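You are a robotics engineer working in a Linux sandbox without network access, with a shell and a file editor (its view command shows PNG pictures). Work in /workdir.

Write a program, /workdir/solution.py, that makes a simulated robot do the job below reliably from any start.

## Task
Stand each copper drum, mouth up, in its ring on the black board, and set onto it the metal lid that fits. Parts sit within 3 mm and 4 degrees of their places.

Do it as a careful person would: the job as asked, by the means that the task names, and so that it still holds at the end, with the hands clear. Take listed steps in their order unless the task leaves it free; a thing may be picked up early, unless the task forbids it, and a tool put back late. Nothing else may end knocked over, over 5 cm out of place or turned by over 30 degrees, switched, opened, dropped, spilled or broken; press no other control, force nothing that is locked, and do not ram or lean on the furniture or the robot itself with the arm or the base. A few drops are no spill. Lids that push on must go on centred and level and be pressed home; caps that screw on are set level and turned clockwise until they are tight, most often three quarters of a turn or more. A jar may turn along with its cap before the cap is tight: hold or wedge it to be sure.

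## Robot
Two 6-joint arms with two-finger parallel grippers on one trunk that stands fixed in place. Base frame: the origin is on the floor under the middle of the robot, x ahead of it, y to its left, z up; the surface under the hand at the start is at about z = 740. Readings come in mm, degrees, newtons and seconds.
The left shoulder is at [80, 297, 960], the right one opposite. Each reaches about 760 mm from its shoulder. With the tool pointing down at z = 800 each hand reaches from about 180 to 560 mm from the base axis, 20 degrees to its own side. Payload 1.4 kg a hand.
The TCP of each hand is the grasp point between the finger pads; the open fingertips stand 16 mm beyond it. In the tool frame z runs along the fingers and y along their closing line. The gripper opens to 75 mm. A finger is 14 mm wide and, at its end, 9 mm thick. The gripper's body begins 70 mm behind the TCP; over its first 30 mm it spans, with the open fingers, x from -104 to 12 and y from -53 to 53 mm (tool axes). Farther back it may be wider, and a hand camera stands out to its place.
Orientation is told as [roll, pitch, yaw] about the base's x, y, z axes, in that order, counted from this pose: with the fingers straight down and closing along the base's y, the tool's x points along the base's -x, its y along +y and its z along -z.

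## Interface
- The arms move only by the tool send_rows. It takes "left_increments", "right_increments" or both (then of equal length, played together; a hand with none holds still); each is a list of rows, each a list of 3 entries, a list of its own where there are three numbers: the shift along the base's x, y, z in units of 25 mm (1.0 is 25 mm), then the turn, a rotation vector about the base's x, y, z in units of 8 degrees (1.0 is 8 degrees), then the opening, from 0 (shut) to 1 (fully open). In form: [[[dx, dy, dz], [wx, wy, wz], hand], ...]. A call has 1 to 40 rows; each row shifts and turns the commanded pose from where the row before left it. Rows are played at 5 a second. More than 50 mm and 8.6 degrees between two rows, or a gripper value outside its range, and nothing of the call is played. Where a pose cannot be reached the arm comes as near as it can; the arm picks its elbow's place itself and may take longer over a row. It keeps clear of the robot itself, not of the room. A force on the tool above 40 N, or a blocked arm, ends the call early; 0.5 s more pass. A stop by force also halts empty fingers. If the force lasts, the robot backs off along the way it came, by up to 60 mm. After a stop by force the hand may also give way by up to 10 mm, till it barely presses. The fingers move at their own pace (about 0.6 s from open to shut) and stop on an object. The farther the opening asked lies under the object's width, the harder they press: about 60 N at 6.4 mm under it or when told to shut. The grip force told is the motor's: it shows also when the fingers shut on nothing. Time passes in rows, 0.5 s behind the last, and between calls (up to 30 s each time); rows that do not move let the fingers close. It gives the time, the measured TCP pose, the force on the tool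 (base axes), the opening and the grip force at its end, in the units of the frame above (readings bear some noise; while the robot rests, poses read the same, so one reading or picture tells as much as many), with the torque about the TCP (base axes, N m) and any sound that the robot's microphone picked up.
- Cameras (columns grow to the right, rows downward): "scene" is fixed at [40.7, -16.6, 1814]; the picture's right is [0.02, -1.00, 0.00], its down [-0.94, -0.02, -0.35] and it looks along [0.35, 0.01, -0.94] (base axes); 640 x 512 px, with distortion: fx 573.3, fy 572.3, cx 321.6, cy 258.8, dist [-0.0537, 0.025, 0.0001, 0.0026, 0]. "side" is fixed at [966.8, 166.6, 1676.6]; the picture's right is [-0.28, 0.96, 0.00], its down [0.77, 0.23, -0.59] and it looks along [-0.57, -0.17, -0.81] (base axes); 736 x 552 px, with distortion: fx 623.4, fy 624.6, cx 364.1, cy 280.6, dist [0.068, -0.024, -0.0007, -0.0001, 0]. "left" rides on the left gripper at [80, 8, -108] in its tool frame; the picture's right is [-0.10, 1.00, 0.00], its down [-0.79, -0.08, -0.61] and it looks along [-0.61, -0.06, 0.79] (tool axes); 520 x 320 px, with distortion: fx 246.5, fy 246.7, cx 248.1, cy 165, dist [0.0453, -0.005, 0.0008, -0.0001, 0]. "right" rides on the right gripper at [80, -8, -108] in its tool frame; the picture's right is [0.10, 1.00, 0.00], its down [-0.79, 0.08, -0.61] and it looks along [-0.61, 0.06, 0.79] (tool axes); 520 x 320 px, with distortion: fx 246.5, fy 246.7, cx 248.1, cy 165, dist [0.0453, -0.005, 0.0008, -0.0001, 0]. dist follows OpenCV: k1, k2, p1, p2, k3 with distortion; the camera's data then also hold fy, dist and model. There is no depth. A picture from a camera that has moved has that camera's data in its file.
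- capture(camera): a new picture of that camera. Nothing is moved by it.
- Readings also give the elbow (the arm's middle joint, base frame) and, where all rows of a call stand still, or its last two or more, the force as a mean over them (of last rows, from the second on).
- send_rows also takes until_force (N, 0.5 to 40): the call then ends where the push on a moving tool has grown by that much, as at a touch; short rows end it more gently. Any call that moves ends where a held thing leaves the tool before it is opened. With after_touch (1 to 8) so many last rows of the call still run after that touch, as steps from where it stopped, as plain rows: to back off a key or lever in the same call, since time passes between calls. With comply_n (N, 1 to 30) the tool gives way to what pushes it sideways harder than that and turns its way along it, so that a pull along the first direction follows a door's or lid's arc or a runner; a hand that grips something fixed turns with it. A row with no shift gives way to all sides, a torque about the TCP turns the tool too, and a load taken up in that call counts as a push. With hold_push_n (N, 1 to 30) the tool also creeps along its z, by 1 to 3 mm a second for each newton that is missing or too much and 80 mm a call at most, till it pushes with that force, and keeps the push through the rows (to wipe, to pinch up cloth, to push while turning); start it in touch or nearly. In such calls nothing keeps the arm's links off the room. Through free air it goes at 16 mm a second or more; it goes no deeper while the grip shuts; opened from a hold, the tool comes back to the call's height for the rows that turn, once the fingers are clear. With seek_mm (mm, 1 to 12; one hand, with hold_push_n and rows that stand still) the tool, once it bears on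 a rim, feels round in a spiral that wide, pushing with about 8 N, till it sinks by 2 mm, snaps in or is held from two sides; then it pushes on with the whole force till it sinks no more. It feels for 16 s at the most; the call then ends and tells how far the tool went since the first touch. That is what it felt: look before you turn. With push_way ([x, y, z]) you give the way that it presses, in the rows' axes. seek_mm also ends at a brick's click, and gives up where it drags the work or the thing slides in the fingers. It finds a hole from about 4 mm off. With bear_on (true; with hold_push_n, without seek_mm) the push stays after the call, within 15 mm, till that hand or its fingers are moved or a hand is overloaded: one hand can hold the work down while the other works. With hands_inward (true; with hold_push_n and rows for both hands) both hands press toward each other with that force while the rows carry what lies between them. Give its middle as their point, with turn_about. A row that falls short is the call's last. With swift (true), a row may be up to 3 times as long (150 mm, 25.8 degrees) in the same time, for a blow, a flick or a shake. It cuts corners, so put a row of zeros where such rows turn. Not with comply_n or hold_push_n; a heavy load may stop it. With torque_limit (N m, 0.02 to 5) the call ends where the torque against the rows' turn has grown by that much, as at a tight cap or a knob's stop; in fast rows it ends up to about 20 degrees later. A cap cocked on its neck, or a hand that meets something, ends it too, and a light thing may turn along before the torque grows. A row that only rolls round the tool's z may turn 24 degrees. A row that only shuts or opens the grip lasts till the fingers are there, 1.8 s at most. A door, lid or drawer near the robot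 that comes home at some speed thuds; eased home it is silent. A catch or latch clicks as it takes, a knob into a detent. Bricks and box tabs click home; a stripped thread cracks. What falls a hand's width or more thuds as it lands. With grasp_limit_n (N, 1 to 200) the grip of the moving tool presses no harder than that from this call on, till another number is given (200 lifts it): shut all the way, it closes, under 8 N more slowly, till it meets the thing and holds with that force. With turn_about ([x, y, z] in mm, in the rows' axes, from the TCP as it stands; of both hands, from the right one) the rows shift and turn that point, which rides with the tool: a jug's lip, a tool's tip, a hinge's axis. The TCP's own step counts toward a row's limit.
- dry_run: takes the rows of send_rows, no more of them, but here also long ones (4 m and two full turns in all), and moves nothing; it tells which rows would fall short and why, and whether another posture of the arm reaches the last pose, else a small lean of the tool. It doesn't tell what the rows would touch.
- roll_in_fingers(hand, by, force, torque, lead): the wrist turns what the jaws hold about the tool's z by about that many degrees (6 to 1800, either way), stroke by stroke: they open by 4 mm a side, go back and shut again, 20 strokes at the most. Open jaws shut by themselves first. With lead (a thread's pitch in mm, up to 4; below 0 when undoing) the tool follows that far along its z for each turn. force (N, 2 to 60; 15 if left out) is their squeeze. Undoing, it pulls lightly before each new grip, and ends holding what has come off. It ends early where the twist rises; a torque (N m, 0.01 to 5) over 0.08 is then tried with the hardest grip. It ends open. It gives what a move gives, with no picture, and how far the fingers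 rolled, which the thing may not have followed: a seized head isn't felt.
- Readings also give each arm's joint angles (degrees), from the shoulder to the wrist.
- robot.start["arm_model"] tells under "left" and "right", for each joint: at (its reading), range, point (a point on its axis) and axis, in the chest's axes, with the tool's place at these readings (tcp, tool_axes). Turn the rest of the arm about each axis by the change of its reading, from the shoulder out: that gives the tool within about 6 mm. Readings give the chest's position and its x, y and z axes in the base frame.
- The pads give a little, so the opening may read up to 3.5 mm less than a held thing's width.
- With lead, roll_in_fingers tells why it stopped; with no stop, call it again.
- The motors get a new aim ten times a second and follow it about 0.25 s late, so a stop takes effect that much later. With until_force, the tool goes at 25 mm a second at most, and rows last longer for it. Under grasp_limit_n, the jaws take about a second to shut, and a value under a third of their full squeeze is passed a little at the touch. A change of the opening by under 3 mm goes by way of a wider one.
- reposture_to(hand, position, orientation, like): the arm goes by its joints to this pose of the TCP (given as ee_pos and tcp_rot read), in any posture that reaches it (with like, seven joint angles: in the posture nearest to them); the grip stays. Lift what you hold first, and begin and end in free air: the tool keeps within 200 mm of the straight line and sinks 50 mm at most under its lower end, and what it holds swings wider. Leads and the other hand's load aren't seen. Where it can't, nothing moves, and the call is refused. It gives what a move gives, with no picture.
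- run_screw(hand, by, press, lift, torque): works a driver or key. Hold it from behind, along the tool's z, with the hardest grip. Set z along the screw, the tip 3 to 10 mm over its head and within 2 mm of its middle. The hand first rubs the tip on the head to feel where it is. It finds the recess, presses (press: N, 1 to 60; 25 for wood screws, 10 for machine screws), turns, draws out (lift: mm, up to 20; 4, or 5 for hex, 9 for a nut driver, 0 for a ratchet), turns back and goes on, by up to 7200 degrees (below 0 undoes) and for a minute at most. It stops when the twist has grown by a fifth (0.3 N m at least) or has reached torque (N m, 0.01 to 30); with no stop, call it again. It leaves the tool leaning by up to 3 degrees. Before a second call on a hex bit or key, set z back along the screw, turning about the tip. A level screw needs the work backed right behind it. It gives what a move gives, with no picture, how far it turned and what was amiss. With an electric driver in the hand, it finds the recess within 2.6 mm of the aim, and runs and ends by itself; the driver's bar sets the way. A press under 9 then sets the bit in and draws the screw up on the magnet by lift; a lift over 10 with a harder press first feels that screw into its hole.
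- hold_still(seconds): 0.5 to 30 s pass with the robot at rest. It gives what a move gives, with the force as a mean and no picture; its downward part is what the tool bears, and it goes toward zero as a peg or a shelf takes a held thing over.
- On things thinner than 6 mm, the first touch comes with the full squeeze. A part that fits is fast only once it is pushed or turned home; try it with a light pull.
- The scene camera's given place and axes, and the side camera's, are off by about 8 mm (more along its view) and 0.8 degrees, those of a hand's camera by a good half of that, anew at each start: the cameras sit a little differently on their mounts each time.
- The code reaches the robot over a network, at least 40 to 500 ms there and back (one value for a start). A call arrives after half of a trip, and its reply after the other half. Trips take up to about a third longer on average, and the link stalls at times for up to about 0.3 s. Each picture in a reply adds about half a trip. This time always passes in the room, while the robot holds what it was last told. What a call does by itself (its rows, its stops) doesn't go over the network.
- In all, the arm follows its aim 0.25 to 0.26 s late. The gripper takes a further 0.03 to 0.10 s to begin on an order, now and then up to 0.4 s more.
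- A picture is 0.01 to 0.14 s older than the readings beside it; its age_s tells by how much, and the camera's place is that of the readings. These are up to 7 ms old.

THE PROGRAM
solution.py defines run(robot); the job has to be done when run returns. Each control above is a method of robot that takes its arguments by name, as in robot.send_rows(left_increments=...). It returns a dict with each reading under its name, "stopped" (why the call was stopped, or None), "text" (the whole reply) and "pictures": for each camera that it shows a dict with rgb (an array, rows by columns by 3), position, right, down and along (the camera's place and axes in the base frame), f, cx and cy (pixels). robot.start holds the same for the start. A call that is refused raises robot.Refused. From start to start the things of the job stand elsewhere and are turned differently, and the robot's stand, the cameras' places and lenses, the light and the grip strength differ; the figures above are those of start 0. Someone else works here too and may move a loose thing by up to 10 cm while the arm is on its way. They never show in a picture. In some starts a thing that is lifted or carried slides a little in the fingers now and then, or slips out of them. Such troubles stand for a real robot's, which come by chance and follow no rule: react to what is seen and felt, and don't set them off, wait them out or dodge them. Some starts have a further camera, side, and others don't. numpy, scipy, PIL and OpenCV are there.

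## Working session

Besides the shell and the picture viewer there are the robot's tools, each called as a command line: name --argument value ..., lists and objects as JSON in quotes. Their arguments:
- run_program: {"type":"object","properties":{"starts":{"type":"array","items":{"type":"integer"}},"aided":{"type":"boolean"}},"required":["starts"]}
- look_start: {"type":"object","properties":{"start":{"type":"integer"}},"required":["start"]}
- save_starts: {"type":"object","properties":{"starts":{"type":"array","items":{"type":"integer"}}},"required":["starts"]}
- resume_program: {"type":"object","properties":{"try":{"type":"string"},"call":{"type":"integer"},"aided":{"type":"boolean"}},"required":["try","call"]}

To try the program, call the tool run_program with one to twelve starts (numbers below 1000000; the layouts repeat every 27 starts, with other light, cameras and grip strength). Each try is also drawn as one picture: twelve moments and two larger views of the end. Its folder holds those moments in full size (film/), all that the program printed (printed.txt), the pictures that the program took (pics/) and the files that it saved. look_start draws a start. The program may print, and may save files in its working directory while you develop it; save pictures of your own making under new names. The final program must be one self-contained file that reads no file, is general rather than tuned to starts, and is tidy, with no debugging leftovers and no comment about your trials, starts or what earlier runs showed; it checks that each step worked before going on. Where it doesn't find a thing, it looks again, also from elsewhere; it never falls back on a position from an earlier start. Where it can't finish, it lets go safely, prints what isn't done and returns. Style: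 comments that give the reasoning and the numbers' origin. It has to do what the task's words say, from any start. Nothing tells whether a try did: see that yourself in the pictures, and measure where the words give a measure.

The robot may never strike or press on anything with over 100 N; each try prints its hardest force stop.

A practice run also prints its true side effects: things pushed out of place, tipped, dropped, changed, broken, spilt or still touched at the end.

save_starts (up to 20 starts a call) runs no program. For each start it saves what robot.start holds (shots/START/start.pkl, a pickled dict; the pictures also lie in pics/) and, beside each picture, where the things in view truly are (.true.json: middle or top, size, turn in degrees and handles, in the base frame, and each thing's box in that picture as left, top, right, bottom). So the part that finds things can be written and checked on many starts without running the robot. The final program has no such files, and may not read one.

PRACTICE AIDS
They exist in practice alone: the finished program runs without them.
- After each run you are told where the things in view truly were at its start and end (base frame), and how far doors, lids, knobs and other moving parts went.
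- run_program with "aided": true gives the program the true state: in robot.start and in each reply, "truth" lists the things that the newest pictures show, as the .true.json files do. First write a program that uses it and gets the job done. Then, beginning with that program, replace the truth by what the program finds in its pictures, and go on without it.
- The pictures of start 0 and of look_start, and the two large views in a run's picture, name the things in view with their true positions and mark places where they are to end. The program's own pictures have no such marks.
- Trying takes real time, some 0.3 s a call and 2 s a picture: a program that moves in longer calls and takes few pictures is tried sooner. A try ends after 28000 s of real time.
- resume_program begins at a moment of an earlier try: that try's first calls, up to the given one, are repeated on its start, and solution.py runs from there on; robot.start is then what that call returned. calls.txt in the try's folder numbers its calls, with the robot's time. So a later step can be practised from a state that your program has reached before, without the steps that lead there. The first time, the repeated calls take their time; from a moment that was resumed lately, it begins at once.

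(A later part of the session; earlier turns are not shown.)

run_program --starts '[2040,2041,2043,2044,2045,2046,2047,2048,2049,2050,2051,2066]'

```text
start 2040: the program ran to its end; ended at 430 s after 254 calls; force stops 0; side effects: none; picture: runs/021_start2040/film.png
truly, at the start (base frame, mm): small sample drum middle [304.0, 78.0, 766.0], turned -75.0 degrees; small sample lid middle [529.0, -282.0, 764.0], turned -90.0 degrees; medium sample drum middle [525.0, 120.0, 770.0], turned -85.0 degrees; medium sample lid middle [320.0, -500.0, 764.0], turned 27.0 degrees; large sample drum middle [540.0, -140.0, 774.0], turned -90.0 degrees; large sample lid middle [578.0, -396.0, 764.0], turned -120.0 degrees
truly, at the end (base frame, mm): small sample drum middle [374.0, -71.0, 774.0], turned -134.0 degrees; small sample lid middle [373.0, -71.0, 817.0], turned -20.0 degrees; medium sample drum middle [372.0, -195.0, 778.0], turned -163.0 degrees; medium sample lid middle [371.0, -195.0, 825.0], turned 77.0 degrees; large sample drum middle [373.0, -334.0, 782.0], turned -57.0 degrees; large sample lid middle [372.0, -333.0, 833.0], turned -120.0 degrees
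All drums stand in their rings with their lids on.

start 2041: the program ran to its end; ended at 2346 s after 691 calls; force stops 0; side effects: none; picture: runs/021_start2041/film.png
truly, at the start (base frame, mm): small sample drum middle [369.0, 102.0, 766.0], turned -100.0 degrees; small sample lid middle [459.0, -282.0, 764.0], turned -90.0 degrees; medium sample drum middle [520.0, 52.0, 770.0], turned 130.0 degrees; medium sample lid middle [308.0, -591.0, 764.0], turned -144.0 degrees; large sample drum middle [469.0, -133.0, 774.0], turned -90.0 degrees; large sample lid middle [487.0, -412.0, 764.0], turned -76.0 degrees; leaflet middle [762.0, -210.0, 873.0], turned -90.0 degrees
truly, at the end (base frame, mm): small sample drum middle [302.0, -71.0, 774.0], turned -77.0 degrees; small sample lid middle [301.0, -71.0, 817.0], turned -80.0 degrees; medium sample drum middle [303.0, -197.0, 778.0], turned 116.0 degrees; medium sample lid middle [301.0, -197.0, 825.0], turned -90.0 degrees; large sample drum middle [303.0, -335.0, 782.0], turned -120.0 degrees; large sample lid middle [302.0, -335.0, 833.0], turned -139.0 degrees
A step did not work: the small drum is not where it was seen.
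A step did not work: the small drum is not where it was seen.
A step did not work: the small drum is not where it was seen.
A step did not work: the small drum is not where it was seen.
A step did not work: the medium drum is not where it was seen.
A step did not work: too little of the board is in view.
A step did not work: the medium drum is not where it was seen.
A step did not work: the small lid is not where it was seen.
A step did not work: the small lid is not where it was seen.
A step did not work: the small lid is not where it was seen.
No hand can take the small lid from where it is.
Not in place: large lid, small lid.

start 2043: the program ran to its end; ended at 420 s after 257 calls; force stops 0; side effects: none; picture: runs/021_start2043/film.png
truly, at the start (base frame, mm): small sample drum middle [348.0, 350.0, 766.0], turned 103.0 degrees; small sample lid middle [494.0, -105.0, 764.0], turned -90.0 degrees; medium sample drum middle [474.0, 249.0, 770.0], turned 50.0 degrees; medium sample lid middle [354.0, -448.0, 764.0], turned -142.0 degrees; large sample drum middle [505.0, 37.0, 774.0], turned -90.0 degrees; large sample lid middle [492.0, -300.0, 764.0], turned -99.0 degrees
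truly, at the end (base frame, mm): small sample drum middle [338.0, 106.0, 774.0], turned 81.0 degrees; small sample lid middle [338.0, 106.0, 817.0], turned -97.0 degrees; medium sample drum middle [338.0, -19.0, 778.0], turned 50.0 degrees; medium sample lid middle [338.0, -20.0, 825.0], turned -102.0 degrees; large sample drum middle [336.0, -159.0, 782.0], turned -18.0 degrees; large sample lid middle [337.0, -159.0, 833.0], turned -89.0 degrees
A step did not work: the small lid is not where it was seen.
All drums stand in their rings with their lids on.

start 2044: the program ran to its end; ended at 494 s after 236 calls; force stops 0; side effects: none; picture: runs/021_start2044/film.png
truly, at the start (base frame, mm): small sample drum middle [418.0, 175.0, 766.0], turned 169.0 degrees; small sample lid middle [526.0, -213.0, 764.0], turned -90.0 degrees; medium sample drum middle [616.0, 147.0, 770.0], turned -72.0 degrees; medium sample lid middle [397.0, -478.0, 764.0], turned -16.0 degrees; large sample drum middle [540.0, -69.0, 774.0], turned -90.0 degrees; large sample lid middle [585.0, -407.0, 764.0], turned 23.0 degrees
truly, at the end (base frame, mm): small sample drum middle [374.0, -2.0, 774.0], turned 180.0 degrees; small sample lid middle [374.0, -1.0, 817.0], turned -91.0 degrees; medium sample drum middle [373.0, -125.0, 778.0], turned -113.0 degrees; medium sample lid middle [372.0, -125.0, 825.0], turned 21.0 degrees; large sample drum middle [373.0, -264.0, 782.0], turned -19.0 degrees; large sample lid middle [374.0, -263.0, 833.0], turned 43.0 degrees
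All drums stand in their rings with their lids on.

start 2045: the program ran to its end; ended at 380 s after 225 calls; force stops 0; side effects: none; picture: runs/021_start2045/film.png
truly, at the start (base frame, mm): small sample drum middle [367.0, 170.0, 766.0], turned 149.0 degrees; small sample lid middle [439.0, -361.0, 764.0], turned -160.0 degrees; medium sample drum middle [505.0, 28.0, 770.0], turned -85.0 degrees; medium sample lid middle [348.0, -564.0, 764.0], turned 134.0 degrees; large sample drum middle [470.0, -140.0, 774.0], turned -90.0 degrees; large sample lid middle [519.0, -516.0, 764.0], turned -157.0 degrees
truly, at the end (base frame, mm): small sample drum middle [300.0, -72.0, 774.0], turned 161.0 degrees; small sample lid middle [300.0, -73.0, 817.0], turned -141.0 degrees; medium sample drum middle [301.0, -195.0, 778.0], turned -92.0 degrees; medium sample lid middle [301.0, -196.0, 825.0], turned -176.0 degrees; large sample drum middle [300.0, -335.0, 782.0], turned -142.0 degrees; large sample lid middle [302.0, -335.0, 833.0], turned -37.0 degrees
All drums stand in their rings with their lids on.

start 2046: the program ran to its end; ended at 5110 s after 1946 calls; force stops 0; side effects: sample drum small on the floor; picture: runs/021_start2046/film.png
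truly, at the start (base frame, mm): small sample drum middle [330.0, 79.0, 766.0], turned 34.0 degrees; small sample lid middle [529.0, -298.0, 764.0], turned -92.0 degrees; medium sample drum middle [459.0, 158.0, 770.0], turned 38.0 degrees; medium sample lid middle [360.0, -600.0, 764.0], turned -63.0 degrees; large sample drum middle [540.0, -140.0, 774.0], turned -90.0 degrees; large sample lid middle [501.0, -500.0, 764.0], turned -119.0 degrees
truly, at the end (base frame, mm): small sample lid middle [529.0, -298.0, 764.0], turned -92.0 degrees; medium sample drum middle [373.0, -196.0, 778.0], turned 165.0 degrees; medium sample lid middle [372.0, -196.0, 825.0], turned 87.0 degrees; large sample drum middle [372.0, -334.0, 782.0], turned 151.0 degrees; large sample lid middle [451.0, -501.0, 764.0], turned -28.0 degrees
A step did not work: the large drum is not where it was seen.
A step did not work: the right arm stopped in row 6 (right hand): the held thing left the tool; the commanded pose is now the measured one.
A step did not work: the small drum is not where it was seen.
A step did not work: the small drum is not where it was seen.
A step did not work: the small drum slid in the fingers and was set back.
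A step did not work: the small drum slid in the fingers and was set back.
A step did not work: the small drum slid in the fingers and was set back.
A step did not work: the small drum slid in the fingers and was set back.
A step did not work: the small drum is not where it was seen.
A step did not work: the small drum is not where it was seen.
A step did not work: the small drum slid in the fingers and was set back.
A step did not work: the board is not clear in the hand's picture.
A step did not work: the board is not clear in the hand's picture.
A step did not work: the board is not clear in the hand's picture.
A step did not work: the board is not clear in the hand's picture.
A step did not work: the board is not clear in the hand's picture.
A step did not work: the board is not clear in the hand's picture.
A step did not work: the board is not clear in the hand's picture.
A step did not work: the board is not clear in the hand's picture.
A step did not work: the board is not clear in the hand's picture.
A step did not work: the board is not clear in the hand's picture.
A step did not work: the medium lid does not go home.
A step did not work: the medium lid does not go home.
A step did not work: the medium lid does not go home.
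A step did not work: the medium lid does not go home.
A step did not work: the medium lid does not go home.
A step did not work: the medium lid does not go home.
A step did not work: the medium lid does not go home.
A step did not work: the medium lid does not go home.
A step did not work: the medium lid does not go home.
Not in place: small drum, large lid, small lid.

start 2047: the program ran to its end; ended at 420 s after 243 calls; force stops 0; side effects: none; picture: runs/021_start2047/film.png
truly, at the start (base frame, mm): small sample drum middle [340.0, 109.0, 766.0], turned 27.0 degrees; small sample lid middle [455.0, -307.0, 764.0], turned -92.0 degrees; medium sample drum middle [516.0, 131.0, 770.0], turned -53.0 degrees; medium sample lid middle [375.0, -562.0, 764.0], turned -152.0 degrees; large sample drum middle [470.0, -140.0, 774.0], turned -90.0 degrees; large sample lid middle [591.0, -490.0, 764.0], turned 143.0 degrees
truly, at the end (base frame, mm): small sample drum middle [303.0, -71.0, 774.0], turned 36.0 degrees; small sample lid middle [302.0, -72.0, 817.0], turned -82.0 degrees; medium sample drum middle [302.0, -197.0, 778.0], turned -75.0 degrees; medium sample lid middle [302.0, -196.0, 825.0], turned -102.0 degrees; large sample drum middle [302.0, -335.0, 782.0], turned -156.0 degrees; large sample lid middle [302.0, -334.0, 833.0], turned 52.0 degrees
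A step did not work: the large drum is not where it was seen.
All drums stand in their rings with their lids on.

start 2048: the program ran to its end; ended at 483 s after 233 calls; force stops 0; side effects: none; picture: runs/021_start2048/film.png
truly, at the start (base frame, mm): small sample drum middle [349.0, 134.0, 766.0], turned 133.0 degrees; small sample lid middle [529.0, -282.0, 764.0], turned -90.0 degrees; medium sample drum middle [484.0, 64.0, 770.0], turned -25.0 degrees; medium sample lid middle [322.0, -495.0, 764.0], turned -25.0 degrees; large sample drum middle [570.0, -98.0, 774.0], turned -80.0 degrees; large sample lid middle [539.0, -528.0, 764.0], turned 76.0 degrees
truly, at the end (base frame, mm): small sample drum middle [373.0, -72.0, 774.0], turned 151.0 degrees; small sample lid middle [373.0, -72.0, 817.0], turned -26.0 degrees; medium sample drum middle [373.0, -196.0, 778.0], turned -140.0 degrees; medium sample lid middle [373.0, -196.0, 825.0], turned 24.0 degrees; large sample drum middle [372.0, -334.0, 782.0], turned 160.0 degrees; large sample lid middle [373.0, -334.0, 833.0], turned -24.0 degrees
A step did not work: the right arm stopped in row 6 (right hand): the held thing left the tool; the commanded pose is now the measured one.
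All drums stand in their rings with their lids on.

start 2049: the program ran to its end; ended at 378 s after 226 calls; force stops 0; side effects: none; picture: runs/021_start2049/film.png
truly, at the start (base frame, mm): small sample drum middle [363.0, 142.0, 766.0], turned 45.0 degrees; small sample lid middle [507.0, -256.0, 764.0], turned -60.0 degrees; medium sample drum middle [574.0, 117.0, 770.0], turned 35.0 degrees; medium sample lid middle [359.0, -510.0, 764.0], turned -89.0 degrees; large sample drum middle [505.0, -105.0, 774.0], turned -90.0 degrees; large sample lid middle [550.0, -438.0, 764.0], turned -33.0 degrees
truly, at the end (base frame, mm): small sample drum middle [338.0, -37.0, 774.0], turned 68.0 degrees; small sample lid middle [338.0, -35.0, 817.0], turned -60.0 degrees; medium sample drum middle [337.0, -159.0, 778.0], turned -4.0 degrees; medium sample lid middle [337.0, -159.0, 825.0], turned -49.0 degrees; large sample drum middle [336.0, -299.0, 782.0], turned -150.0 degrees; large sample lid middle [337.0, -299.0, 833.0], turned 87.0 degrees
All drums stand in their rings with their lids on.

start 2050: the program ran to its end; ended at 359 s after 200 calls; force stops 0; side effects: none; picture: runs/021_start2050/film.png
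truly, at the start (base frame, mm): small sample drum middle [416.0, 270.0, 766.0], turned 8.0 degrees; small sample lid middle [494.0, -176.0, 764.0], turned -90.0 degrees; medium sample drum middle [556.0, 177.0, 770.0], turned -67.0 degrees; medium sample lid middle [323.0, -489.0, 764.0], turned -22.0 degrees; large sample drum middle [505.0, -34.0, 774.0], turned -90.0 degrees; large sample lid middle [502.0, -348.0, 764.0], turned -78.0 degrees
truly, at the end (base frame, mm): small sample drum middle [338.0, 34.0, 774.0], turned 8.0 degrees; small sample lid middle [338.0, 34.0, 817.0], turned -80.0 degrees; medium sample drum middle [338.0, -91.0, 778.0], turned -128.0 degrees; medium sample lid middle [338.0, -90.0, 825.0], turned 27.0 degrees; large sample drum middle [337.0, -229.0, 782.0], turned -50.0 degrees; large sample lid middle [337.0, -228.0, 833.0], turned -63.0 degrees
All drums stand in their rings with their lids on.

start 2051: the program ran to its end; ended at 427 s after 251 calls; force stops 0; side effects: none; picture: runs/021_start2051/film.png
truly, at the start (base frame, mm): small sample drum middle [413.0, 174.0, 766.0], turned 91.0 degrees; small sample lid middle [489.0, -237.0, 764.0], turned -82.0 degrees; medium sample drum middle [627.0, 165.0, 770.0], turned 83.0 degrees; medium sample lid middle [350.0, -501.0, 764.0], turned 108.0 degrees; large sample drum middle [505.0, -34.0, 774.0], turned -90.0 degrees; large sample lid middle [547.0, -447.0, 764.0], turned 111.0 degrees
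truly, at the end (base frame, mm): small sample drum middle [337.0, 35.0, 774.0], turned 111.0 degrees; small sample lid middle [337.0, 36.0, 817.0], turned -82.0 degrees; medium sample drum middle [336.0, -89.0, 778.0], turned -34.0 degrees; medium sample lid middle [336.0, -90.0, 825.0], turned 157.0 degrees; large sample drum middle [336.0, -229.0, 782.0], turned -58.0 degrees; large sample lid middle [335.0, -229.0, 833.0], turned -118.0 degrees
A step did not work: the small drum is not where it was seen.
All drums stand in their rings with their lids on.

start 2066: the program ran to its end; ended at 469 s after 276 calls; force stops 0; side effects: none; picture: runs/021_start2066/film.png
truly, at the start (base frame, mm): small sample drum middle [439.0, 122.0, 766.0], turned 37.0 degrees; small sample lid middle [530.0, -334.0, 764.0], turned -75.0 degrees; medium sample drum middle [624.0, 39.0, 770.0], turned -113.0 degrees; medium sample lid middle [466.0, -592.0, 764.0], turned -38.0 degrees; large sample drum middle [540.0, -140.0, 774.0], turned -90.0 degrees; large sample lid middle [636.0, -506.0, 764.0], turned -129.0 degrees
truly, at the end (base frame, mm): small sample drum middle [372.0, -72.0, 774.0], turned 42.0 degrees; small sample lid middle [372.0, -71.0, 817.0], turned -135.0 degrees; medium sample drum middle [372.0, -196.0, 778.0], turned 148.0 degrees; medium sample lid middle [373.0, -196.0, 825.0], turned 112.0 degrees; large sample drum middle [373.0, -333.0, 782.0], turned 179.0 degrees; large sample lid middle [373.0, -334.0, 833.0], turned -118.0 degrees
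All drums stand in their rings with their lids on.
```

View /workdir/runs/021_start2046/film.png

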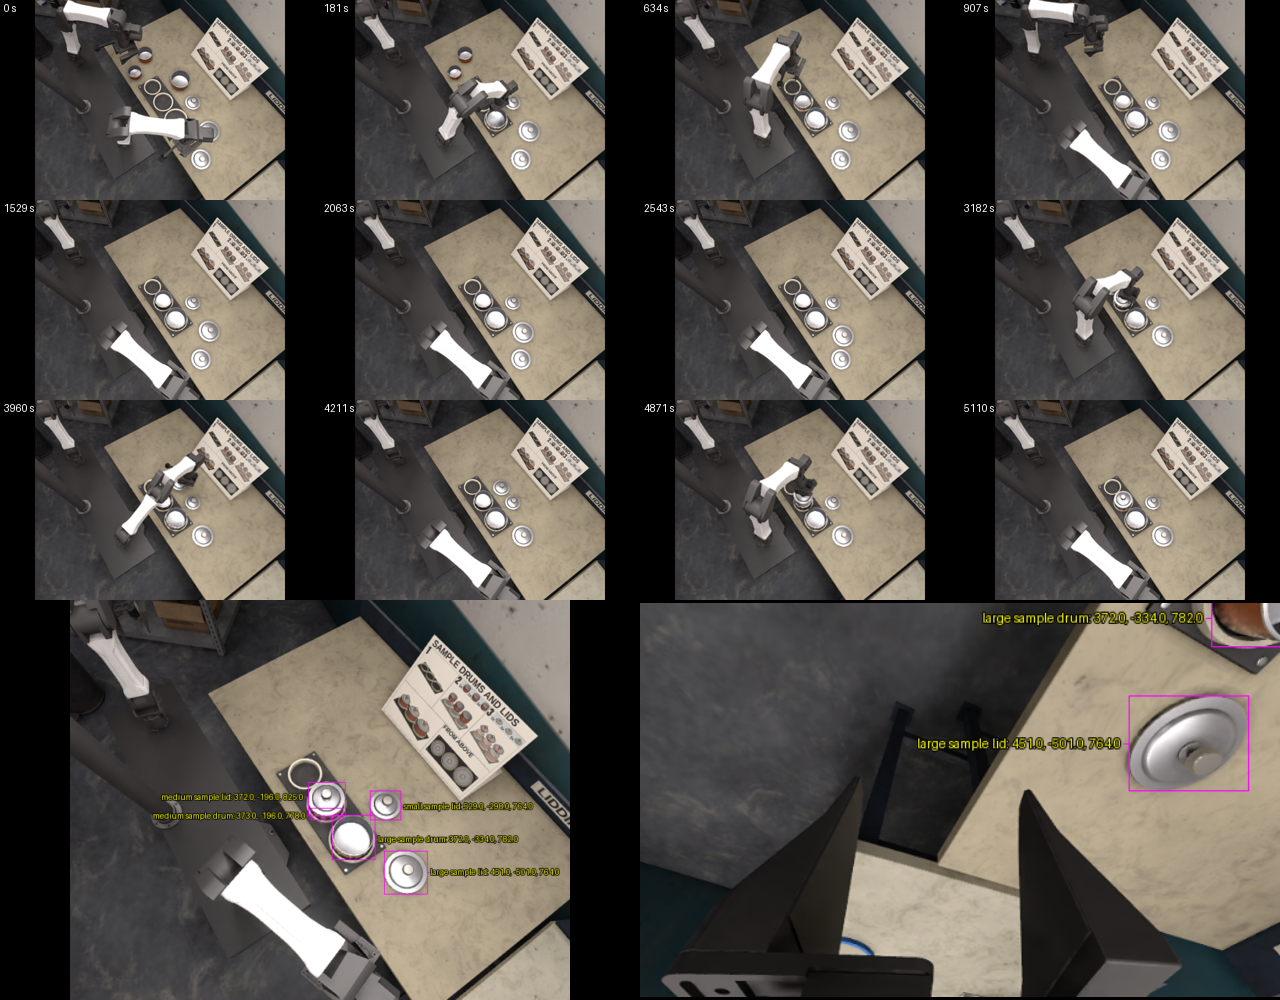

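View /workdir/runs/021_start2041/film.png

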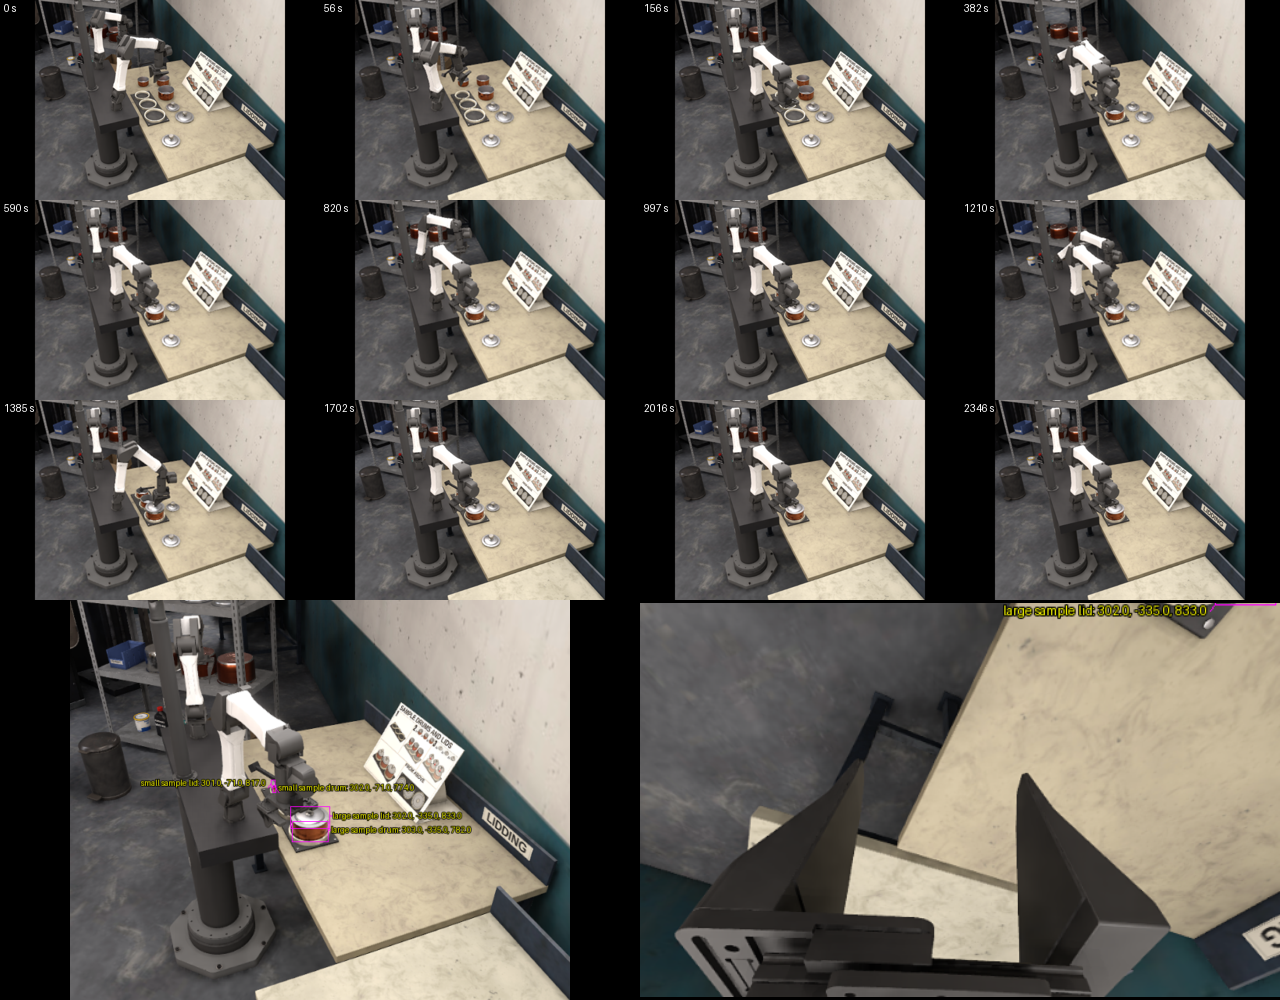

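```bash
cd /workdir; ls runs/021_start2046 runs/021_start2046/pics | head -40; ls runs/021_start2046/pics | wc -l; head -12 runs/021_start2046/calls.txt | cut -c1-250; cat runs/021_start2046/pics/001*.json | head -c 900
```

```text
runs/021_start2046:
calls.txt
film
film.png
pics
printed.txt
solution.py

runs/021_start2046/pics:
000_left.json
000_left.png
000_right.json
000_right.png
000_scene.json
000_scene.png
000_side.json
000_side.png
002_left.json
002_left.png
004_right.json
004_right.png
014_scene.json
014_scene.png
015_side.json
015_side.png
018_left.json
018_left.png
020_left.json
020_left.png
023_left.json
023_left.png
025_left.json
025_left.png
032_right.json
032_right.png
034_right.json
034_right.png
037_right.json
037_right.png
039_right.json
1158
1 1.4 s hold_still
2 1.8 s capture
3 3.5 s hold_still
4 4.0 s capture
5 5.3 s reposture_to
6 6.4 s reposture_to
7 11.6 s send_rows
8 12.8 s reposture_to
9 17.4 s send_rows
10 18.7 s reposture_to
11 19.2 s capture
12 20.6 s capturecat: 'runs/021_start2046/pics/001*.json': No such file or directory
```

```bash
cd /workdir; ls; ls runs | tail -15; wc -l src/*; cat runs/021_start2046/printed.txt | head -60; ls runs/021_start2046/pics | wc -l
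```

```text
build.sh
dev
pics
runs
shots
solution.py
src
src_v1
src_v2
src_v3
src_v4
src_v5
start0
summ.py
019_start1070
020_start230
020_start231
021_start2040
021_start2041
021_start2043
021_start2044
021_start2045
021_start2046
021_start2047
021_start2048
021_start2049
021_start2050
021_start2051
021_start2066
  103 src/a_geometry.py
  372 src/b_vision.py
  267 src/c_arm.py
  312 src/d_scene.py
  349 src/e_job.py
 1403 total
A step did not work: the large drum is not where it was seen.
A step did not work: the right arm stopped in row 6 (right hand): the held thing left the tool; the commanded pose is now the measured one.
A step did not work: the small drum is not where it was seen.
A step did not work: the small drum is not where it was seen.
A step did not work: the small drum slid in the fingers and was set back.
A step did not work: the small drum slid in the fingers and was set back.
A step did not work: the small drum slid in the fingers and was set back.
A step did not work: the small drum slid in the fingers and was set back.
A step did not work: the small drum is not where it was seen.
A step did not work: the small drum is not where it was seen.
A step did not work: the small drum slid in the fingers and was set back.
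A step did not work: the board is not clear in the hand's picture.
A step did not work: the board is not clear in the hand's picture.
A step did not work: the board is not clear in the hand's picture.
A step did not work: the board is not clear in the hand's picture.
A step did not work: the board is not clear in the hand's picture.
A step did not work: the board is not clear in the hand's picture.
A step did not work: the board is not clear in the hand's picture.
A step did not work: the board is not clear in the hand's picture.
A step did not work: the board is not clear in the hand's picture.
A step did not work: the board is not clear in the hand's picture.
A step did not work: the medium lid does not go home.
A step did not work: the medium lid does not go home.
A step did not work: the medium lid does not go home.
A step did not work: the medium lid does not go home.
A step did not work: the medium lid does not go home.
A step did not work: the medium lid does not go home.
A step did not work: the medium lid does not go home.
A step did not work: the medium lid does not go home.
A step did not work: the medium lid does not go home.
Not in place: small drum, large lid, small lid.
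1158
```

```bash
cd /workdir; cat src/a_geometry.py src/b_vision.py
```

```text
"""Stand three copper drums in their rings on the black board, then set a lid on each.

The readings of these soft arms are degrees off, so nothing is placed by the readings alone:
  1. The fixed cameras find the board and the parts roughly, by their round edges.
  2. Each hand looks at the board from a few sides. That tells its joints' zero errors, and the
     fingers in its picture tell where its camera really sits.
  3. A drum is wider than the jaws open and is taken by its wall; a lid is taken by its knob. The hand
     camera steers the grasp, then measures the held part and its seat in one picture until they agree.
  4. Each placed part is inspected. Whatever was moved, lost or badly seated is found and taken again.

Units: mm and degrees. A pose is a 4 x 4 matrix in the base frame; a part's origin is the middle of its
underside, with z along its axis.
"""
from dataclasses import dataclass, replace

import cv2
import numpy as np
from scipy.ndimage import gaussian_filter1d
from scipy.optimize import least_squares
from scipy.spatial.transform import Rotation

TABLE_Z = 740.0                                  # from the robot's description
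TOOL_DOWN = np.diag([-1.0, 1.0, -1.0])           # the tool's axes at roll = pitch = yaw = 0
UP = np.array([0.0, 0.0, 1.0])

# The parts' dimensions, measured in close pictures. Tuples run small, medium, large.
SIZES = ("small", "medium", "large")
DRUM_RADIUS = (46.5, 53.5, 61.5)                 # over the rolled rim
DRUM_HEIGHT = (52.0, 60.0, 68.0)
WALL_INSET = 2.0                                 # from that radius to the middle of the wall
LID_RADIUS = (48.5, 55.5, 63.5)
DOME_RADIUS = (37.7, 43.6, 50.3)
PLUG_HEIGHT = 7.0                                # the plug under a lid's flange, which enters the drum
KNOB_RADIUS, KNOB_MIDDLE, LID_HEIGHT = 16.0, 41.0, 49.0
DRUM_WEIGHT, LID_WEIGHT = (2.0, 2.6, 3.3), (1.0, 1.3, 1.6)      # N, from how far the arm sags
BOARD_HALF_WIDTH, BOARD_ENDS, BOARD_HEIGHT = 76.1, (-214.6, 185.7), 5.9
RING_Y = (124.6, 0.0, -138.6)                    # along the board, from its medium ring
RING_MARGIN = 9.1                                # a ring's outer radius beyond its drum's
RING_FLOOR, RING_TOP = 8.0, 23.0                 # over the table


# ---------------------------------------------------------------- poses

def turn(vector):
    """Rotation matrices for rotation vectors in degrees."""
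    vector = np.asarray(vector, float)
    matrix = Rotation.from_rotvec(vector.reshape(-1, 3), degrees=True).as_matrix()
    return matrix.reshape(vector.shape[:-1] + (3, 3))


def pose(position=(0, 0, 0), axes=np.eye(3)):
    position, axes = np.asarray(position, float), np.asarray(axes, float)
    out = np.zeros(np.broadcast_shapes(position.shape[:-1], axes.shape[:-2]) + (4, 4))
    out[..., :3, :3], out[..., :3, 3], out[..., 3, 3] = axes, position, 1.0
    return out


def inverse(frame):
    return np.linalg.inv(frame)


def carry_points(frame, points):
    return points @ np.swapaxes(frame[..., :3, :3], -1, -2) + frame[..., None, :3, 3]


def shifted(frame, by):
    return pose(frame[..., :3, 3] + by, frame[..., :3, :3])


def nudged(frame, step):
    """The pose shifted by step[:3] and turned about its own origin by step[3:], in base axes."""
    return pose(frame[..., :3, 3] + step[..., :3], turn(step[..., 3:]) @ frame[..., :3, :3])


def difference(to, origin):
    """The step for which nudged(origin, step) is `to`."""
    rotation = to[..., :3, :3] @ np.swapaxes(origin[..., :3, :3], -1, -2)
    vector = Rotation.from_matrix(rotation.reshape(-1, 3, 3)).as_rotvec(degrees=True)
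    return np.concatenate([to[..., :3, 3] - origin[..., :3, 3], vector.reshape(rotation.shape[:-1])], -1)


def angle_between(a, b):
    return np.degrees(np.arctan2(np.linalg.norm(np.cross(a, b)), a @ b))


def swing(a, b):
    """The least rotation that takes direction a to direction b."""
    axis = np.cross(a, b)
    return turn(axis / (np.linalg.norm(axis) + 1e-12) * angle_between(a, b))


def apart(a, b):
    """The distance between two poses as seen from above."""
    return np.linalg.norm(a[..., :2, 3] - b[..., :2, 3], axis=-1)


def grid(*ranges):
    return np.stack(np.meshgrid(*ranges, indexing="ij"), -1).reshape(-1, len(ranges)).astype(float)


def span(reach, step):
    return np.arange(-(reach // step), reach // step + 1) * step


# ---------------------------------------------------------------- what the things look like

BRIGHT, STEEL, COPPER = range(3)                 # colour channels, see View
CONTRAST = np.array([30.0, 12.0, 20.0])          # grey levels across a clear edge in each of them
RIDGE = 0                                        # in place of an edge's sign: a thin bright line


@dataclass
class Edges:
    """Sample points on the edges of a thing, in its own frame.

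    An edge shows when the line of sight, `rise` above it, has moved outward by `least` to `most`
    from the circle of `radius` that it lies on. That covers the ways a round thing hides itself.
    """
    point: np.ndarray
    outward: np.ndarray
    along: np.ndarray
    channel: np.ndarray
    sign: np.ndarray                             # +1: the channel is higher inside; -1: outside
    radius: np.ndarray
    rise: np.ndarray
    least: np.ndarray
    most: np.ndarray
    slant: np.ndarray                            # degrees from above, beyond which it looks different
    girth: np.ndarray                            # the radius to which the edge is rounded

    def __getitem__(self, chosen):
        return Edges(*(field[chosen] for field in vars(self).values()))

    def __add__(self, other):
        return Edges(*map(np.concatenate, zip(vars(self).values(), vars(other).values())))

    def placed(self, frame):
        axes = frame[:3, :3].T
        return Edges(carry_points(frame, self.point), self.outward @ axes, self.along @ axes,
                     *list(vars(self).values())[3:])

    def facing(self, eye):
        sight = eye[..., None, :] - self.point
        steep = np.degrees(np.arctan2(np.hypot(sight[..., 0], sight[..., 1]), sight[..., 2])) < self.slant
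        sight = sight * (self.rise / sight[..., 2])[..., None]
        reached = self.radius[:, None] * self.outward + sight
        moved = np.hypot(reached[..., 0], reached[..., 1]) - self.radius
        # The line of sight may also get outside by going in at one side and out at the other.
        through = (sight * self.outward).sum(-1) < np.minimum(self.least, 0)
        return steep & (moved > self.least) & (moved < self.most) & ~through

    def outline(self, eye):
        """The points moved round the rounded edges to where the line of sight grazes them."""
        grazed = np.cross(self.along, eye - self.point)
        grazed /= np.linalg.norm(grazed, axis=1, keepdims=True)
        return replace(self, point=self.point + self.girth[:, None] * (grazed - self.outward))


def edges_at(point, outward, along, channel, sign, radius=1e4, rise=10.0, least=-np.inf, most=np.inf,
             slant=np.inf, girth=0.0):
    rest = (np.full(len(point), value) for value in (channel, sign, radius, rise, least, most, slant, girth))
    return Edges(point, np.broadcast_to(outward, point.shape), np.broadcast_to(along, point.shape), *rest)


def circle(radius, z, channel, sign, y=0.0, count=72, **gate):
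    angle = np.arange(count) * 2 * np.pi / count
    outward = np.stack([np.cos(angle), np.sin(angle), 0 * angle], 1)
    return edges_at(radius * outward + [0, y, z], outward, np.cross(UP, outward), channel, sign, radius, **gate)


def line(start, end, outward, pitch, **gate):
    """A straight edge that is dark on its inner side."""
    start, end = np.array(start, float), np.array(end, float)
    length = np.linalg.norm(end - start)
    count = max(1, round(length / pitch))
    point = start + np.outer((np.arange(count) + 0.5) / count, end - start)
    return edges_at(point, np.array(outward, float), (end - start) / length, BRIGHT, -1, **gate)


def drum_edges(size):
    """Copper outside, steel inside, with a rolled rim. Here and below, the offsets are measured in close pictures."""
    radius, height = DRUM_RADIUS[size], DRUM_HEIGHT[size]
    rim = circle(radius - 2.05, height - 1.6, BRIGHT, RIDGE, slant=60.0)        # from the side, it is a broad band
    near_lip = circle(radius - 0.1, height - 2.4, COPPER, -1, rise=-8.0, most=-5.0, girth=1.3)
    far_lip = circle(radius - 0.9, height - 1.55, STEEL, 1, most=0.0, girth=1.0)
    foot = circle(radius - 2.85, 11.7, COPPER, 1, rise=height - 11.7, least=12.0, girth=9.0)
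    floor = circle(radius - 5.75, 6.5, BRIGHT, 1, rise=height - 6.5, most=-1.5)
    return rim + near_lip + far_lip + foot + floor


def lid_edges(size):
    """The flange shows as steel against anything else, but where the knob hides it."""
    radius = LID_RADIUS[size]
    flange = circle(radius - 0.3, 8.8, STEEL, 1, count=108, rise=KNOB_MIDDLE - 8.8,
                    least=KNOB_RADIUS + 6.0 - radius)
    dome = circle(DOME_RADIUS[size], 10.0, BRIGHT, -1, least=-1.0, slant=50.0)      # a dark groove only from above
    return flange + dome


def board_edges():
    """The pale rings on the black board, and the board's outline on the bench."""
    rings = [circle(radius + RING_MARGIN, RING_TOP, BRIGHT, 1, y) for radius, y in zip(DRUM_RADIUS, RING_Y)]
    half, (low, high) = BOARD_HALF_WIDTH, BOARD_ENDS
    corners = [(half, low), (half, high), (-half, high), (-half, low)]
    out = rings[0] + rings[1] + rings[2]
    for index, outward in enumerate([(1, 0, 0), (0, 1, 0), (-1, 0, 0), (0, -1, 0)]):
        a, b = corners[index], corners[(index + 1) % 4]
        # The board's flank is as dark as its top: the outline is its foot on the near side, its top on the far.
        out += line((*a, 0.4), (*b, 0.4), outward, 6.0, least=0.0)
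        out += line((*a, BOARD_HEIGHT), (*b, BOARD_HEIGHT), outward, 6.0, most=0.0)
    return out


def ring_mouths():
    """The rings' inner edges, which only a close picture tells from their outer ones."""
    mouths = [circle(radius + 2.7, RING_TOP + 0.3, BRIGHT, -1, y) for radius, y in zip(DRUM_RADIUS, RING_Y)]
    return sum(mouths[1:], mouths[0])


def finger_edges(opening):
    """The fingers' outline as a hand camera sees it, in the tool's frame."""
    out = []
    for side in (-1, 1):
        def at(x, thickness, z):
            return x, side * (opening / 2 + thickness), z
        out += [line(at(7.2, 0.6, 13.8), at(7.2, 1.6, 13.8), (0, 0, 1), 0.25),
                line(at(7.2, 3.1, 7), at(7.2, 6.3, -11), (0, side, 0), 1.8),
                line(at(7.2, 9.7, -20), at(7.2, 20.1, -45), (0, side, 0), 2.0),
                line(at(-16.2, 0, 4), at(-31.6, 0, -20), (0, -side, 0), 2.5)]
    return sum(out[1:], out[0])


def finger_corners(opening, side):
    """Corners of a finger, a wedge that grows from its tip to the gripper's body, in the tool's frame."""
    corners = [(7, 0, 15), (7, 4, 15), (-6, 0, 14), (-6, 4, 14), (-16, 0, 4), (7, 0, -70), (7, 23, -50), (7, 25, -72),
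               (-60, 0, -66), (-60, 20, -66)]
    return (np.array(corners) + [0, opening / 2, 0]) * [1, side, 1]


@dataclass
class Tube:
    """An upright hollow cylinder in `frame`: what hides things from a camera or stands in a hand's way."""
    frame: np.ndarray
    inner: float
    outer: float
    foot: float
    top: float

    def hides(self, points, eye, margin=2.5):
        back = inverse(self.frame)
        start, sight = carry_points(back, points), carry_points(back, eye[None])[0]
        sight = sight - start
        enter, leave = (np.clip((z - start[..., 2]) / sight[..., 2], 0, 1) for z in (self.foot, self.top))
        start, sight = start[..., :2], sight[..., :2]
        nearest = np.clip(-(start * sight).sum(-1) / ((sight ** 2).sum(-1) + 1e-9), enter, leave)
        distance = [np.linalg.norm(start + t[..., None] * sight, axis=-1) for t in (nearest, enter, leave)]
        return ((leave - enter > 1e-3) & (distance[0] < self.outer + margin)
                & (np.maximum(distance[1], distance[2]) > self.inner - margin))

    def clearance(self, points):
        local = carry_points(inverse(self.frame), points)
        radius = np.hypot(local[..., 0], local[..., 1])
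        beside = np.maximum(np.maximum(radius - self.outer, self.inner - radius), 0)
        return np.hypot(beside, np.maximum(local[..., 2] - self.top, 0))


class Part:
    """A drum or a lid, with the pose at which it was last seen (None while it is not found)."""

    def __init__(self, kind, size):
        self.kind, self.size, self.name = kind, size, f"{SIZES[size]} {kind}"
        self.is_drum = kind == "drum"
        self.edges = drum_edges(size) if self.is_drum else lid_edges(size)
        self.radius = (DRUM_RADIUS if self.is_drum else LID_RADIUS)[size]
        self.height = DRUM_HEIGHT[size] if self.is_drum else LID_HEIGHT
        self.weight = (DRUM_WEIGHT if self.is_drum else LID_WEIGHT)[size]
        self.pose = None
        self.seated = False
        self.tried = []                          # (arm, tool pose) of the grasps that were tried on it
        self.mirages = []                        # poses at which a close look did not find it

    def doubts(self, frame):
        """How often a close look did not find the part at about this place."""
        return sum(apart(frame, mirage) < 15.0 for mirage in self.mirages)

    def tubes(self, frame=None):
        frame = self.pose if frame is None else frame
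        if frame is None:
            return []
        if self.is_drum:
            return [Tube(frame, self.radius - 3.5, self.radius, 5.0, self.height),
                    Tube(frame, 0, self.radius - 4.0, 0, 5.0)]
        return [Tube(frame, 0, self.radius, PLUG_HEIGHT - 1.0, 8.0), Tube(frame, 0, DOME_RADIUS[self.size], 0, 18.0),
                Tube(frame, 0, KNOB_RADIUS, 18.0, LID_HEIGHT)]


def ring_tubes(board):
    return [Tube(board @ pose((0, y, 0)), radius + 2.0, radius + RING_MARGIN, 0, RING_TOP - 1.0)
            for radius, y in zip(DRUM_RADIUS, RING_Y)]


# ---------------------------------------------------------------- finding things in a picture

def stated_placement(picture):
    u, _, v = np.linalg.svd(np.array([picture["right"], picture["down"], picture["along"]]).T)
    return pose(picture["position"], u @ v)


@dataclass
class Match:
    pose: np.ndarray
    share: float                                 # of the edge samples that should show, those that do
    weakest: float                               # that share for the sort of edge that shows least
    count: int                                   # how many should show

    @property
    def score(self):
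        """Near 1 for the thing itself. Another round thing matches one sort of edge, but not all."""
        return (0.65 * self.share + 0.35 * self.weakest) * self.count / (self.count + 10.0)


def best_of(matches):
    return max(matches, key=lambda match: match.score)


class View:
    """A picture, the pose of its camera, and the search for known edges in it."""

    def __init__(self, picture, placement, tint=None):
        self.placement, self.eye = placement, placement[:3, 3]
        self.focal = np.array([picture["f"], picture.get("fy", picture["f"])])
        self.centre = np.array([picture["cx"], picture["cy"]])
        self.lens = np.array(picture.get("dist", np.zeros(5)), float)
        self.rgb = np.asarray(picture["rgb"], np.float32)
        self.free = np.zeros(self.rgb.shape[:2], np.uint8)      # where no border or finger is in the way
        self.free[4:-4, 4:-4] = 1
        self.tint = self.table_tint() if tint is None else tint
        # With the table's colour divided out, it is zero in both colour channels, in light and in shade.
        red, green, blue = np.moveaxis(self.rgb / self.tint, 2, 0)
        self.channels = np.stack([self.rgb.mean(2), blue - green, 1.5 * (red - green)]).astype(np.float32)
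        self.smooth = np.stack([cv2.GaussianBlur(channel, (0, 0), 1.0) for channel in self.channels])

    def table_tint(self):
        """The commonest colour on the bench in front of the robot, with green as 1."""
        spots = grid(np.arange(300, 680, 6), np.arange(-600, 400, 6), [TABLE_Z])
        column, row, inside = self.pixels(spots)
        colour = cv2.blur(self.rgb, (3, 3))[row[inside], column[inside]]
        colour = colour[(colour[:, 1] > 70) & (colour.max(1) < 245)]
        if len(colour) < 50:
            return np.array([1.1, 1.0, 0.8])                    # the bench's tan under white light
        ratio = colour / colour[:, 1:2]
        tint = np.median(ratio, 0)
        for width in (0.08, 0.05, 0.03, 0.03):
            tint = np.average(ratio, 0, np.exp(-0.5 * (((ratio - tint) / width) ** 2).sum(1)) + 1e-9)
        return tint

    def blank(self, outline):
        """Leave out the convex patch round these points, with 4 pixels to spare."""
        hull = cv2.convexHull(np.rint(self.project(outline)).astype(np.int32))
        cv2.fillConvexPoly(self.free, hull, 0)
        cv2.polylines(self.free, [hull], True, 0, 8)

    def project(self, points):
        local = (points - self.eye) @ self.placement[:3, :3]
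        depth = np.maximum(local[..., 2], 1.0)
        x, y = np.clip(local[..., 0] / depth, -2, 2), np.clip(local[..., 1] / depth, -2, 2)
        k1, k2, p1, p2, k3 = self.lens
        r2 = x * x + y * y
        near = np.minimum(r2, 2.0)                              # the lens formula holds inside the picture only
        gain = 1 + near * (k1 + near * (k2 + near * k3))
        bent = [x * gain + 2 * p1 * x * y + p2 * (r2 + 2 * x * x), y * gain + p1 * (r2 + 2 * y * y) + 2 * p2 * x * y]
        return np.stack(bent, -1) * self.focal + self.centre

    def pixels(self, points):
        spot = np.rint(self.project(points)).astype(int)
        height, width = self.free.shape
        column, row = np.clip(spot[..., 0], 0, width - 1), np.clip(spot[..., 1], 0, height - 1)
        return column, row, self.free[row, column] > 0

    def before(self, points, tubes):
        """Whether the line of sight through each point meets one of the tubes on its way to the table."""
        sight = points - self.eye
        ends = self.eye + sight * (TABLE_Z - self.eye[2]) / sight[:, 2:]
        return np.any([np.zeros(len(points), bool)] + [tube.hides(ends, self.eye) for tube in tubes], 0)

    def showing(self, edges, frame, tubes):
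        points = carry_points(frame, edges.point)
        eye = carry_points(inverse(frame), self.eye[None])[..., 0, :]
        shown = edges.facing(eye) & self.pixels(points)[2]
        for tube in tubes:
            shown &= ~tube.hides(points, self.eye)
        return shown

    def contrast(self, edges, frames, width):
        """For many poses at once: how clearly the colours differ `width` to either side of the edges."""
        inner, outer = (self.pixels(carry_points(frames, edges.point + side * width * edges.outward))
                        for side in (-1, 1))
        step = self.smooth[edges.channel, inner[1], inner[0]] - self.smooth[edges.channel, outer[1], outer[0]]
        return np.clip(edges.sign * step / CONTRAST[edges.channel], -0.5, 1.0) * inner[2]

    def candidates(self, edges, frames, width, tubes, keep, spacing):
        """The most promising of these poses, some way apart. Sparse first passes save time."""
        edges = edges[edges.sign != RIDGE]
        always = edges[edges.facing(carry_points(inverse(frames[len(frames) // 2]), self.eye[None])[0])]
        for samples, survivors in ((12, 2500), (40, 250)):
            if len(frames) > survivors:
                sparse = always[np.linspace(0, len(always.point) - 1, samples).astype(int)]
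                frames = frames[np.argsort(-self.contrast(sparse, frames, width).sum(-1))[:survivors]]
        shown = self.showing(edges, frames, tubes)
        merit = (self.contrast(edges, frames, width) * shown).sum(-1) / (shown.sum(-1) + 0.15 * len(edges.point))
        chosen = []
        for frame in frames[np.argsort(-merit)]:
            if all(np.linalg.norm(frame[:3, 3] - other[:3, 3]) > spacing for other in chosen):
                chosen.append(frame)
                if len(chosen) == keep:
                    break
        return chosen

    def trace(self, edges, frame, reach):
        """Search up to `reach` pixels across each edge: the place found, the way searched, and whether it is clear."""
        spot, ahead, out = (self.project(carry_points(frame, edges.point + 0.5 * way))
                            for way in (0, edges.along, edges.outward))
        normal = (ahead - spot)[:, ::-1] * [1, -1]
        normal *= (np.sign((normal * (out - spot)).sum(1)) / (np.linalg.norm(normal, axis=1) + 1e-9))[:, None]
        pitch, pad = 0.25, 12                                   # pixels a sample; samples for the filter's ends
        offsets = span(reach + pad * pitch, pitch)
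        path = (spot[:, None] + offsets[:, None] * normal[:, None]).astype(np.float32)
        profiles = np.stack([cv2.remap(channel, path[..., 0], path[..., 1], cv2.INTER_CUBIC,
                                       borderMode=cv2.BORDER_REPLICATE) for channel in self.channels])
        rows = np.arange(len(spot))
        profile = profiles[edges.channel, rows]
        slope = -edges.sign[:, None] * gaussian_filter1d(profile, 0.8 / pitch, order=1) / pitch
        crest = -gaussian_filter1d(profile, 1.0 / pitch, order=2) / pitch ** 2
        response = np.where(edges.sign[:, None] == RIDGE, crest, slope)[:, pad - 1:1 - pad]
        offsets = offsets[pad:-pad]
        before, here, after = response[:, :-2], response[:, 1:-1], response[:, 2:]
        peaks = np.where((here > before) & (here >= after), here, 0)
        best = (peaks * np.exp(-0.5 * (offsets / reach) ** 2)).argmax(1)
        a, b, c = before[rows, best], here[rows, best], after[rows, best]
        offset = offsets[best] + pitch * np.clip(0.5 * (a - c) / (a - 2 * b + c - 1e-9), -1, 1)
        # A clear edge blurred over a few pixels has a slope of at least a sixth of its contrast a pixel.
        return spot + offset[:, None] * normal, normal, peaks[rows, best] > CONTRAST[edges.channel] / 6.0

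    def fit(self, edges, start, expected, slack, tubes=(), reaches=(6, 4, 3, 2, 2)):
        """Move the edges from `start` onto those in the picture. `slack` is how far (mm along x, y, z; degrees
        about them) the thing is likely to be from `expected`; it decides what the picture leaves open."""
        frame = start
        for reach in reaches:
            shown = edges.outline(carry_points(inverse(frame), self.eye[None])[0])
            shown = shown[self.showing(shown, frame, tubes)]
            if len(shown.point) < 10:
                return Match(frame, 0.0, 0.0, 0)
            found, normal, clear = self.trace(shown, frame, reach)
            for _ in range(3):
                trials = nudged(frame, np.vstack([np.zeros(6), 0.01 * np.eye(6)]))
                miss = ((self.project(carry_points(trials, shown.point)) - found) * normal).sum(-1)
                slope = (miss[1:] - miss[0]) / 0.01
                # Cauchy weights drop false edges. Neighbouring samples err alike, so each counts as 1.4 pixels.
                weight = clear / (1 + (miss[0] / (0.25 * reach)) ** 2) / 1.4 ** 2
                pull = 1 / np.square(slack)
                step = np.linalg.solve((slope * weight) @ slope.T + np.diag(pull),
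                                       (slope * weight) @ miss[0] + pull * difference(frame, expected))
                frame = nudged(frame, -step)
        # Near the camera, the 0.8 mm by which rounded edges shift with the view are more than a pixel.
        distance = np.linalg.norm(carry_points(frame, shown.point) - self.eye, axis=1)
        tolerance = np.maximum(0.9, 0.8 * self.focal[0] / distance)
        hit, sort = clear & (np.abs(miss[0]) < tolerance), 3 * shown.channel + shown.sign
        shares = [hit[sort == one].mean() for one in np.unique(sort) if (sort == one).sum() >= 10]
        return Match(frame, hit.mean(), min(shares, default=0.0), len(hit))

    def find(self, edges, frames, slack, tubes=(), width=3.0, keep=3, spacing=10.0):
        """Fits from the most promising of these poses, the best first."""
        starts = self.candidates(edges, frames, width, tubes, keep, spacing)
        return sorted((self.fit(edges, start, start, slack, tubes) for start in starts), key=lambda m: -m.score)
```

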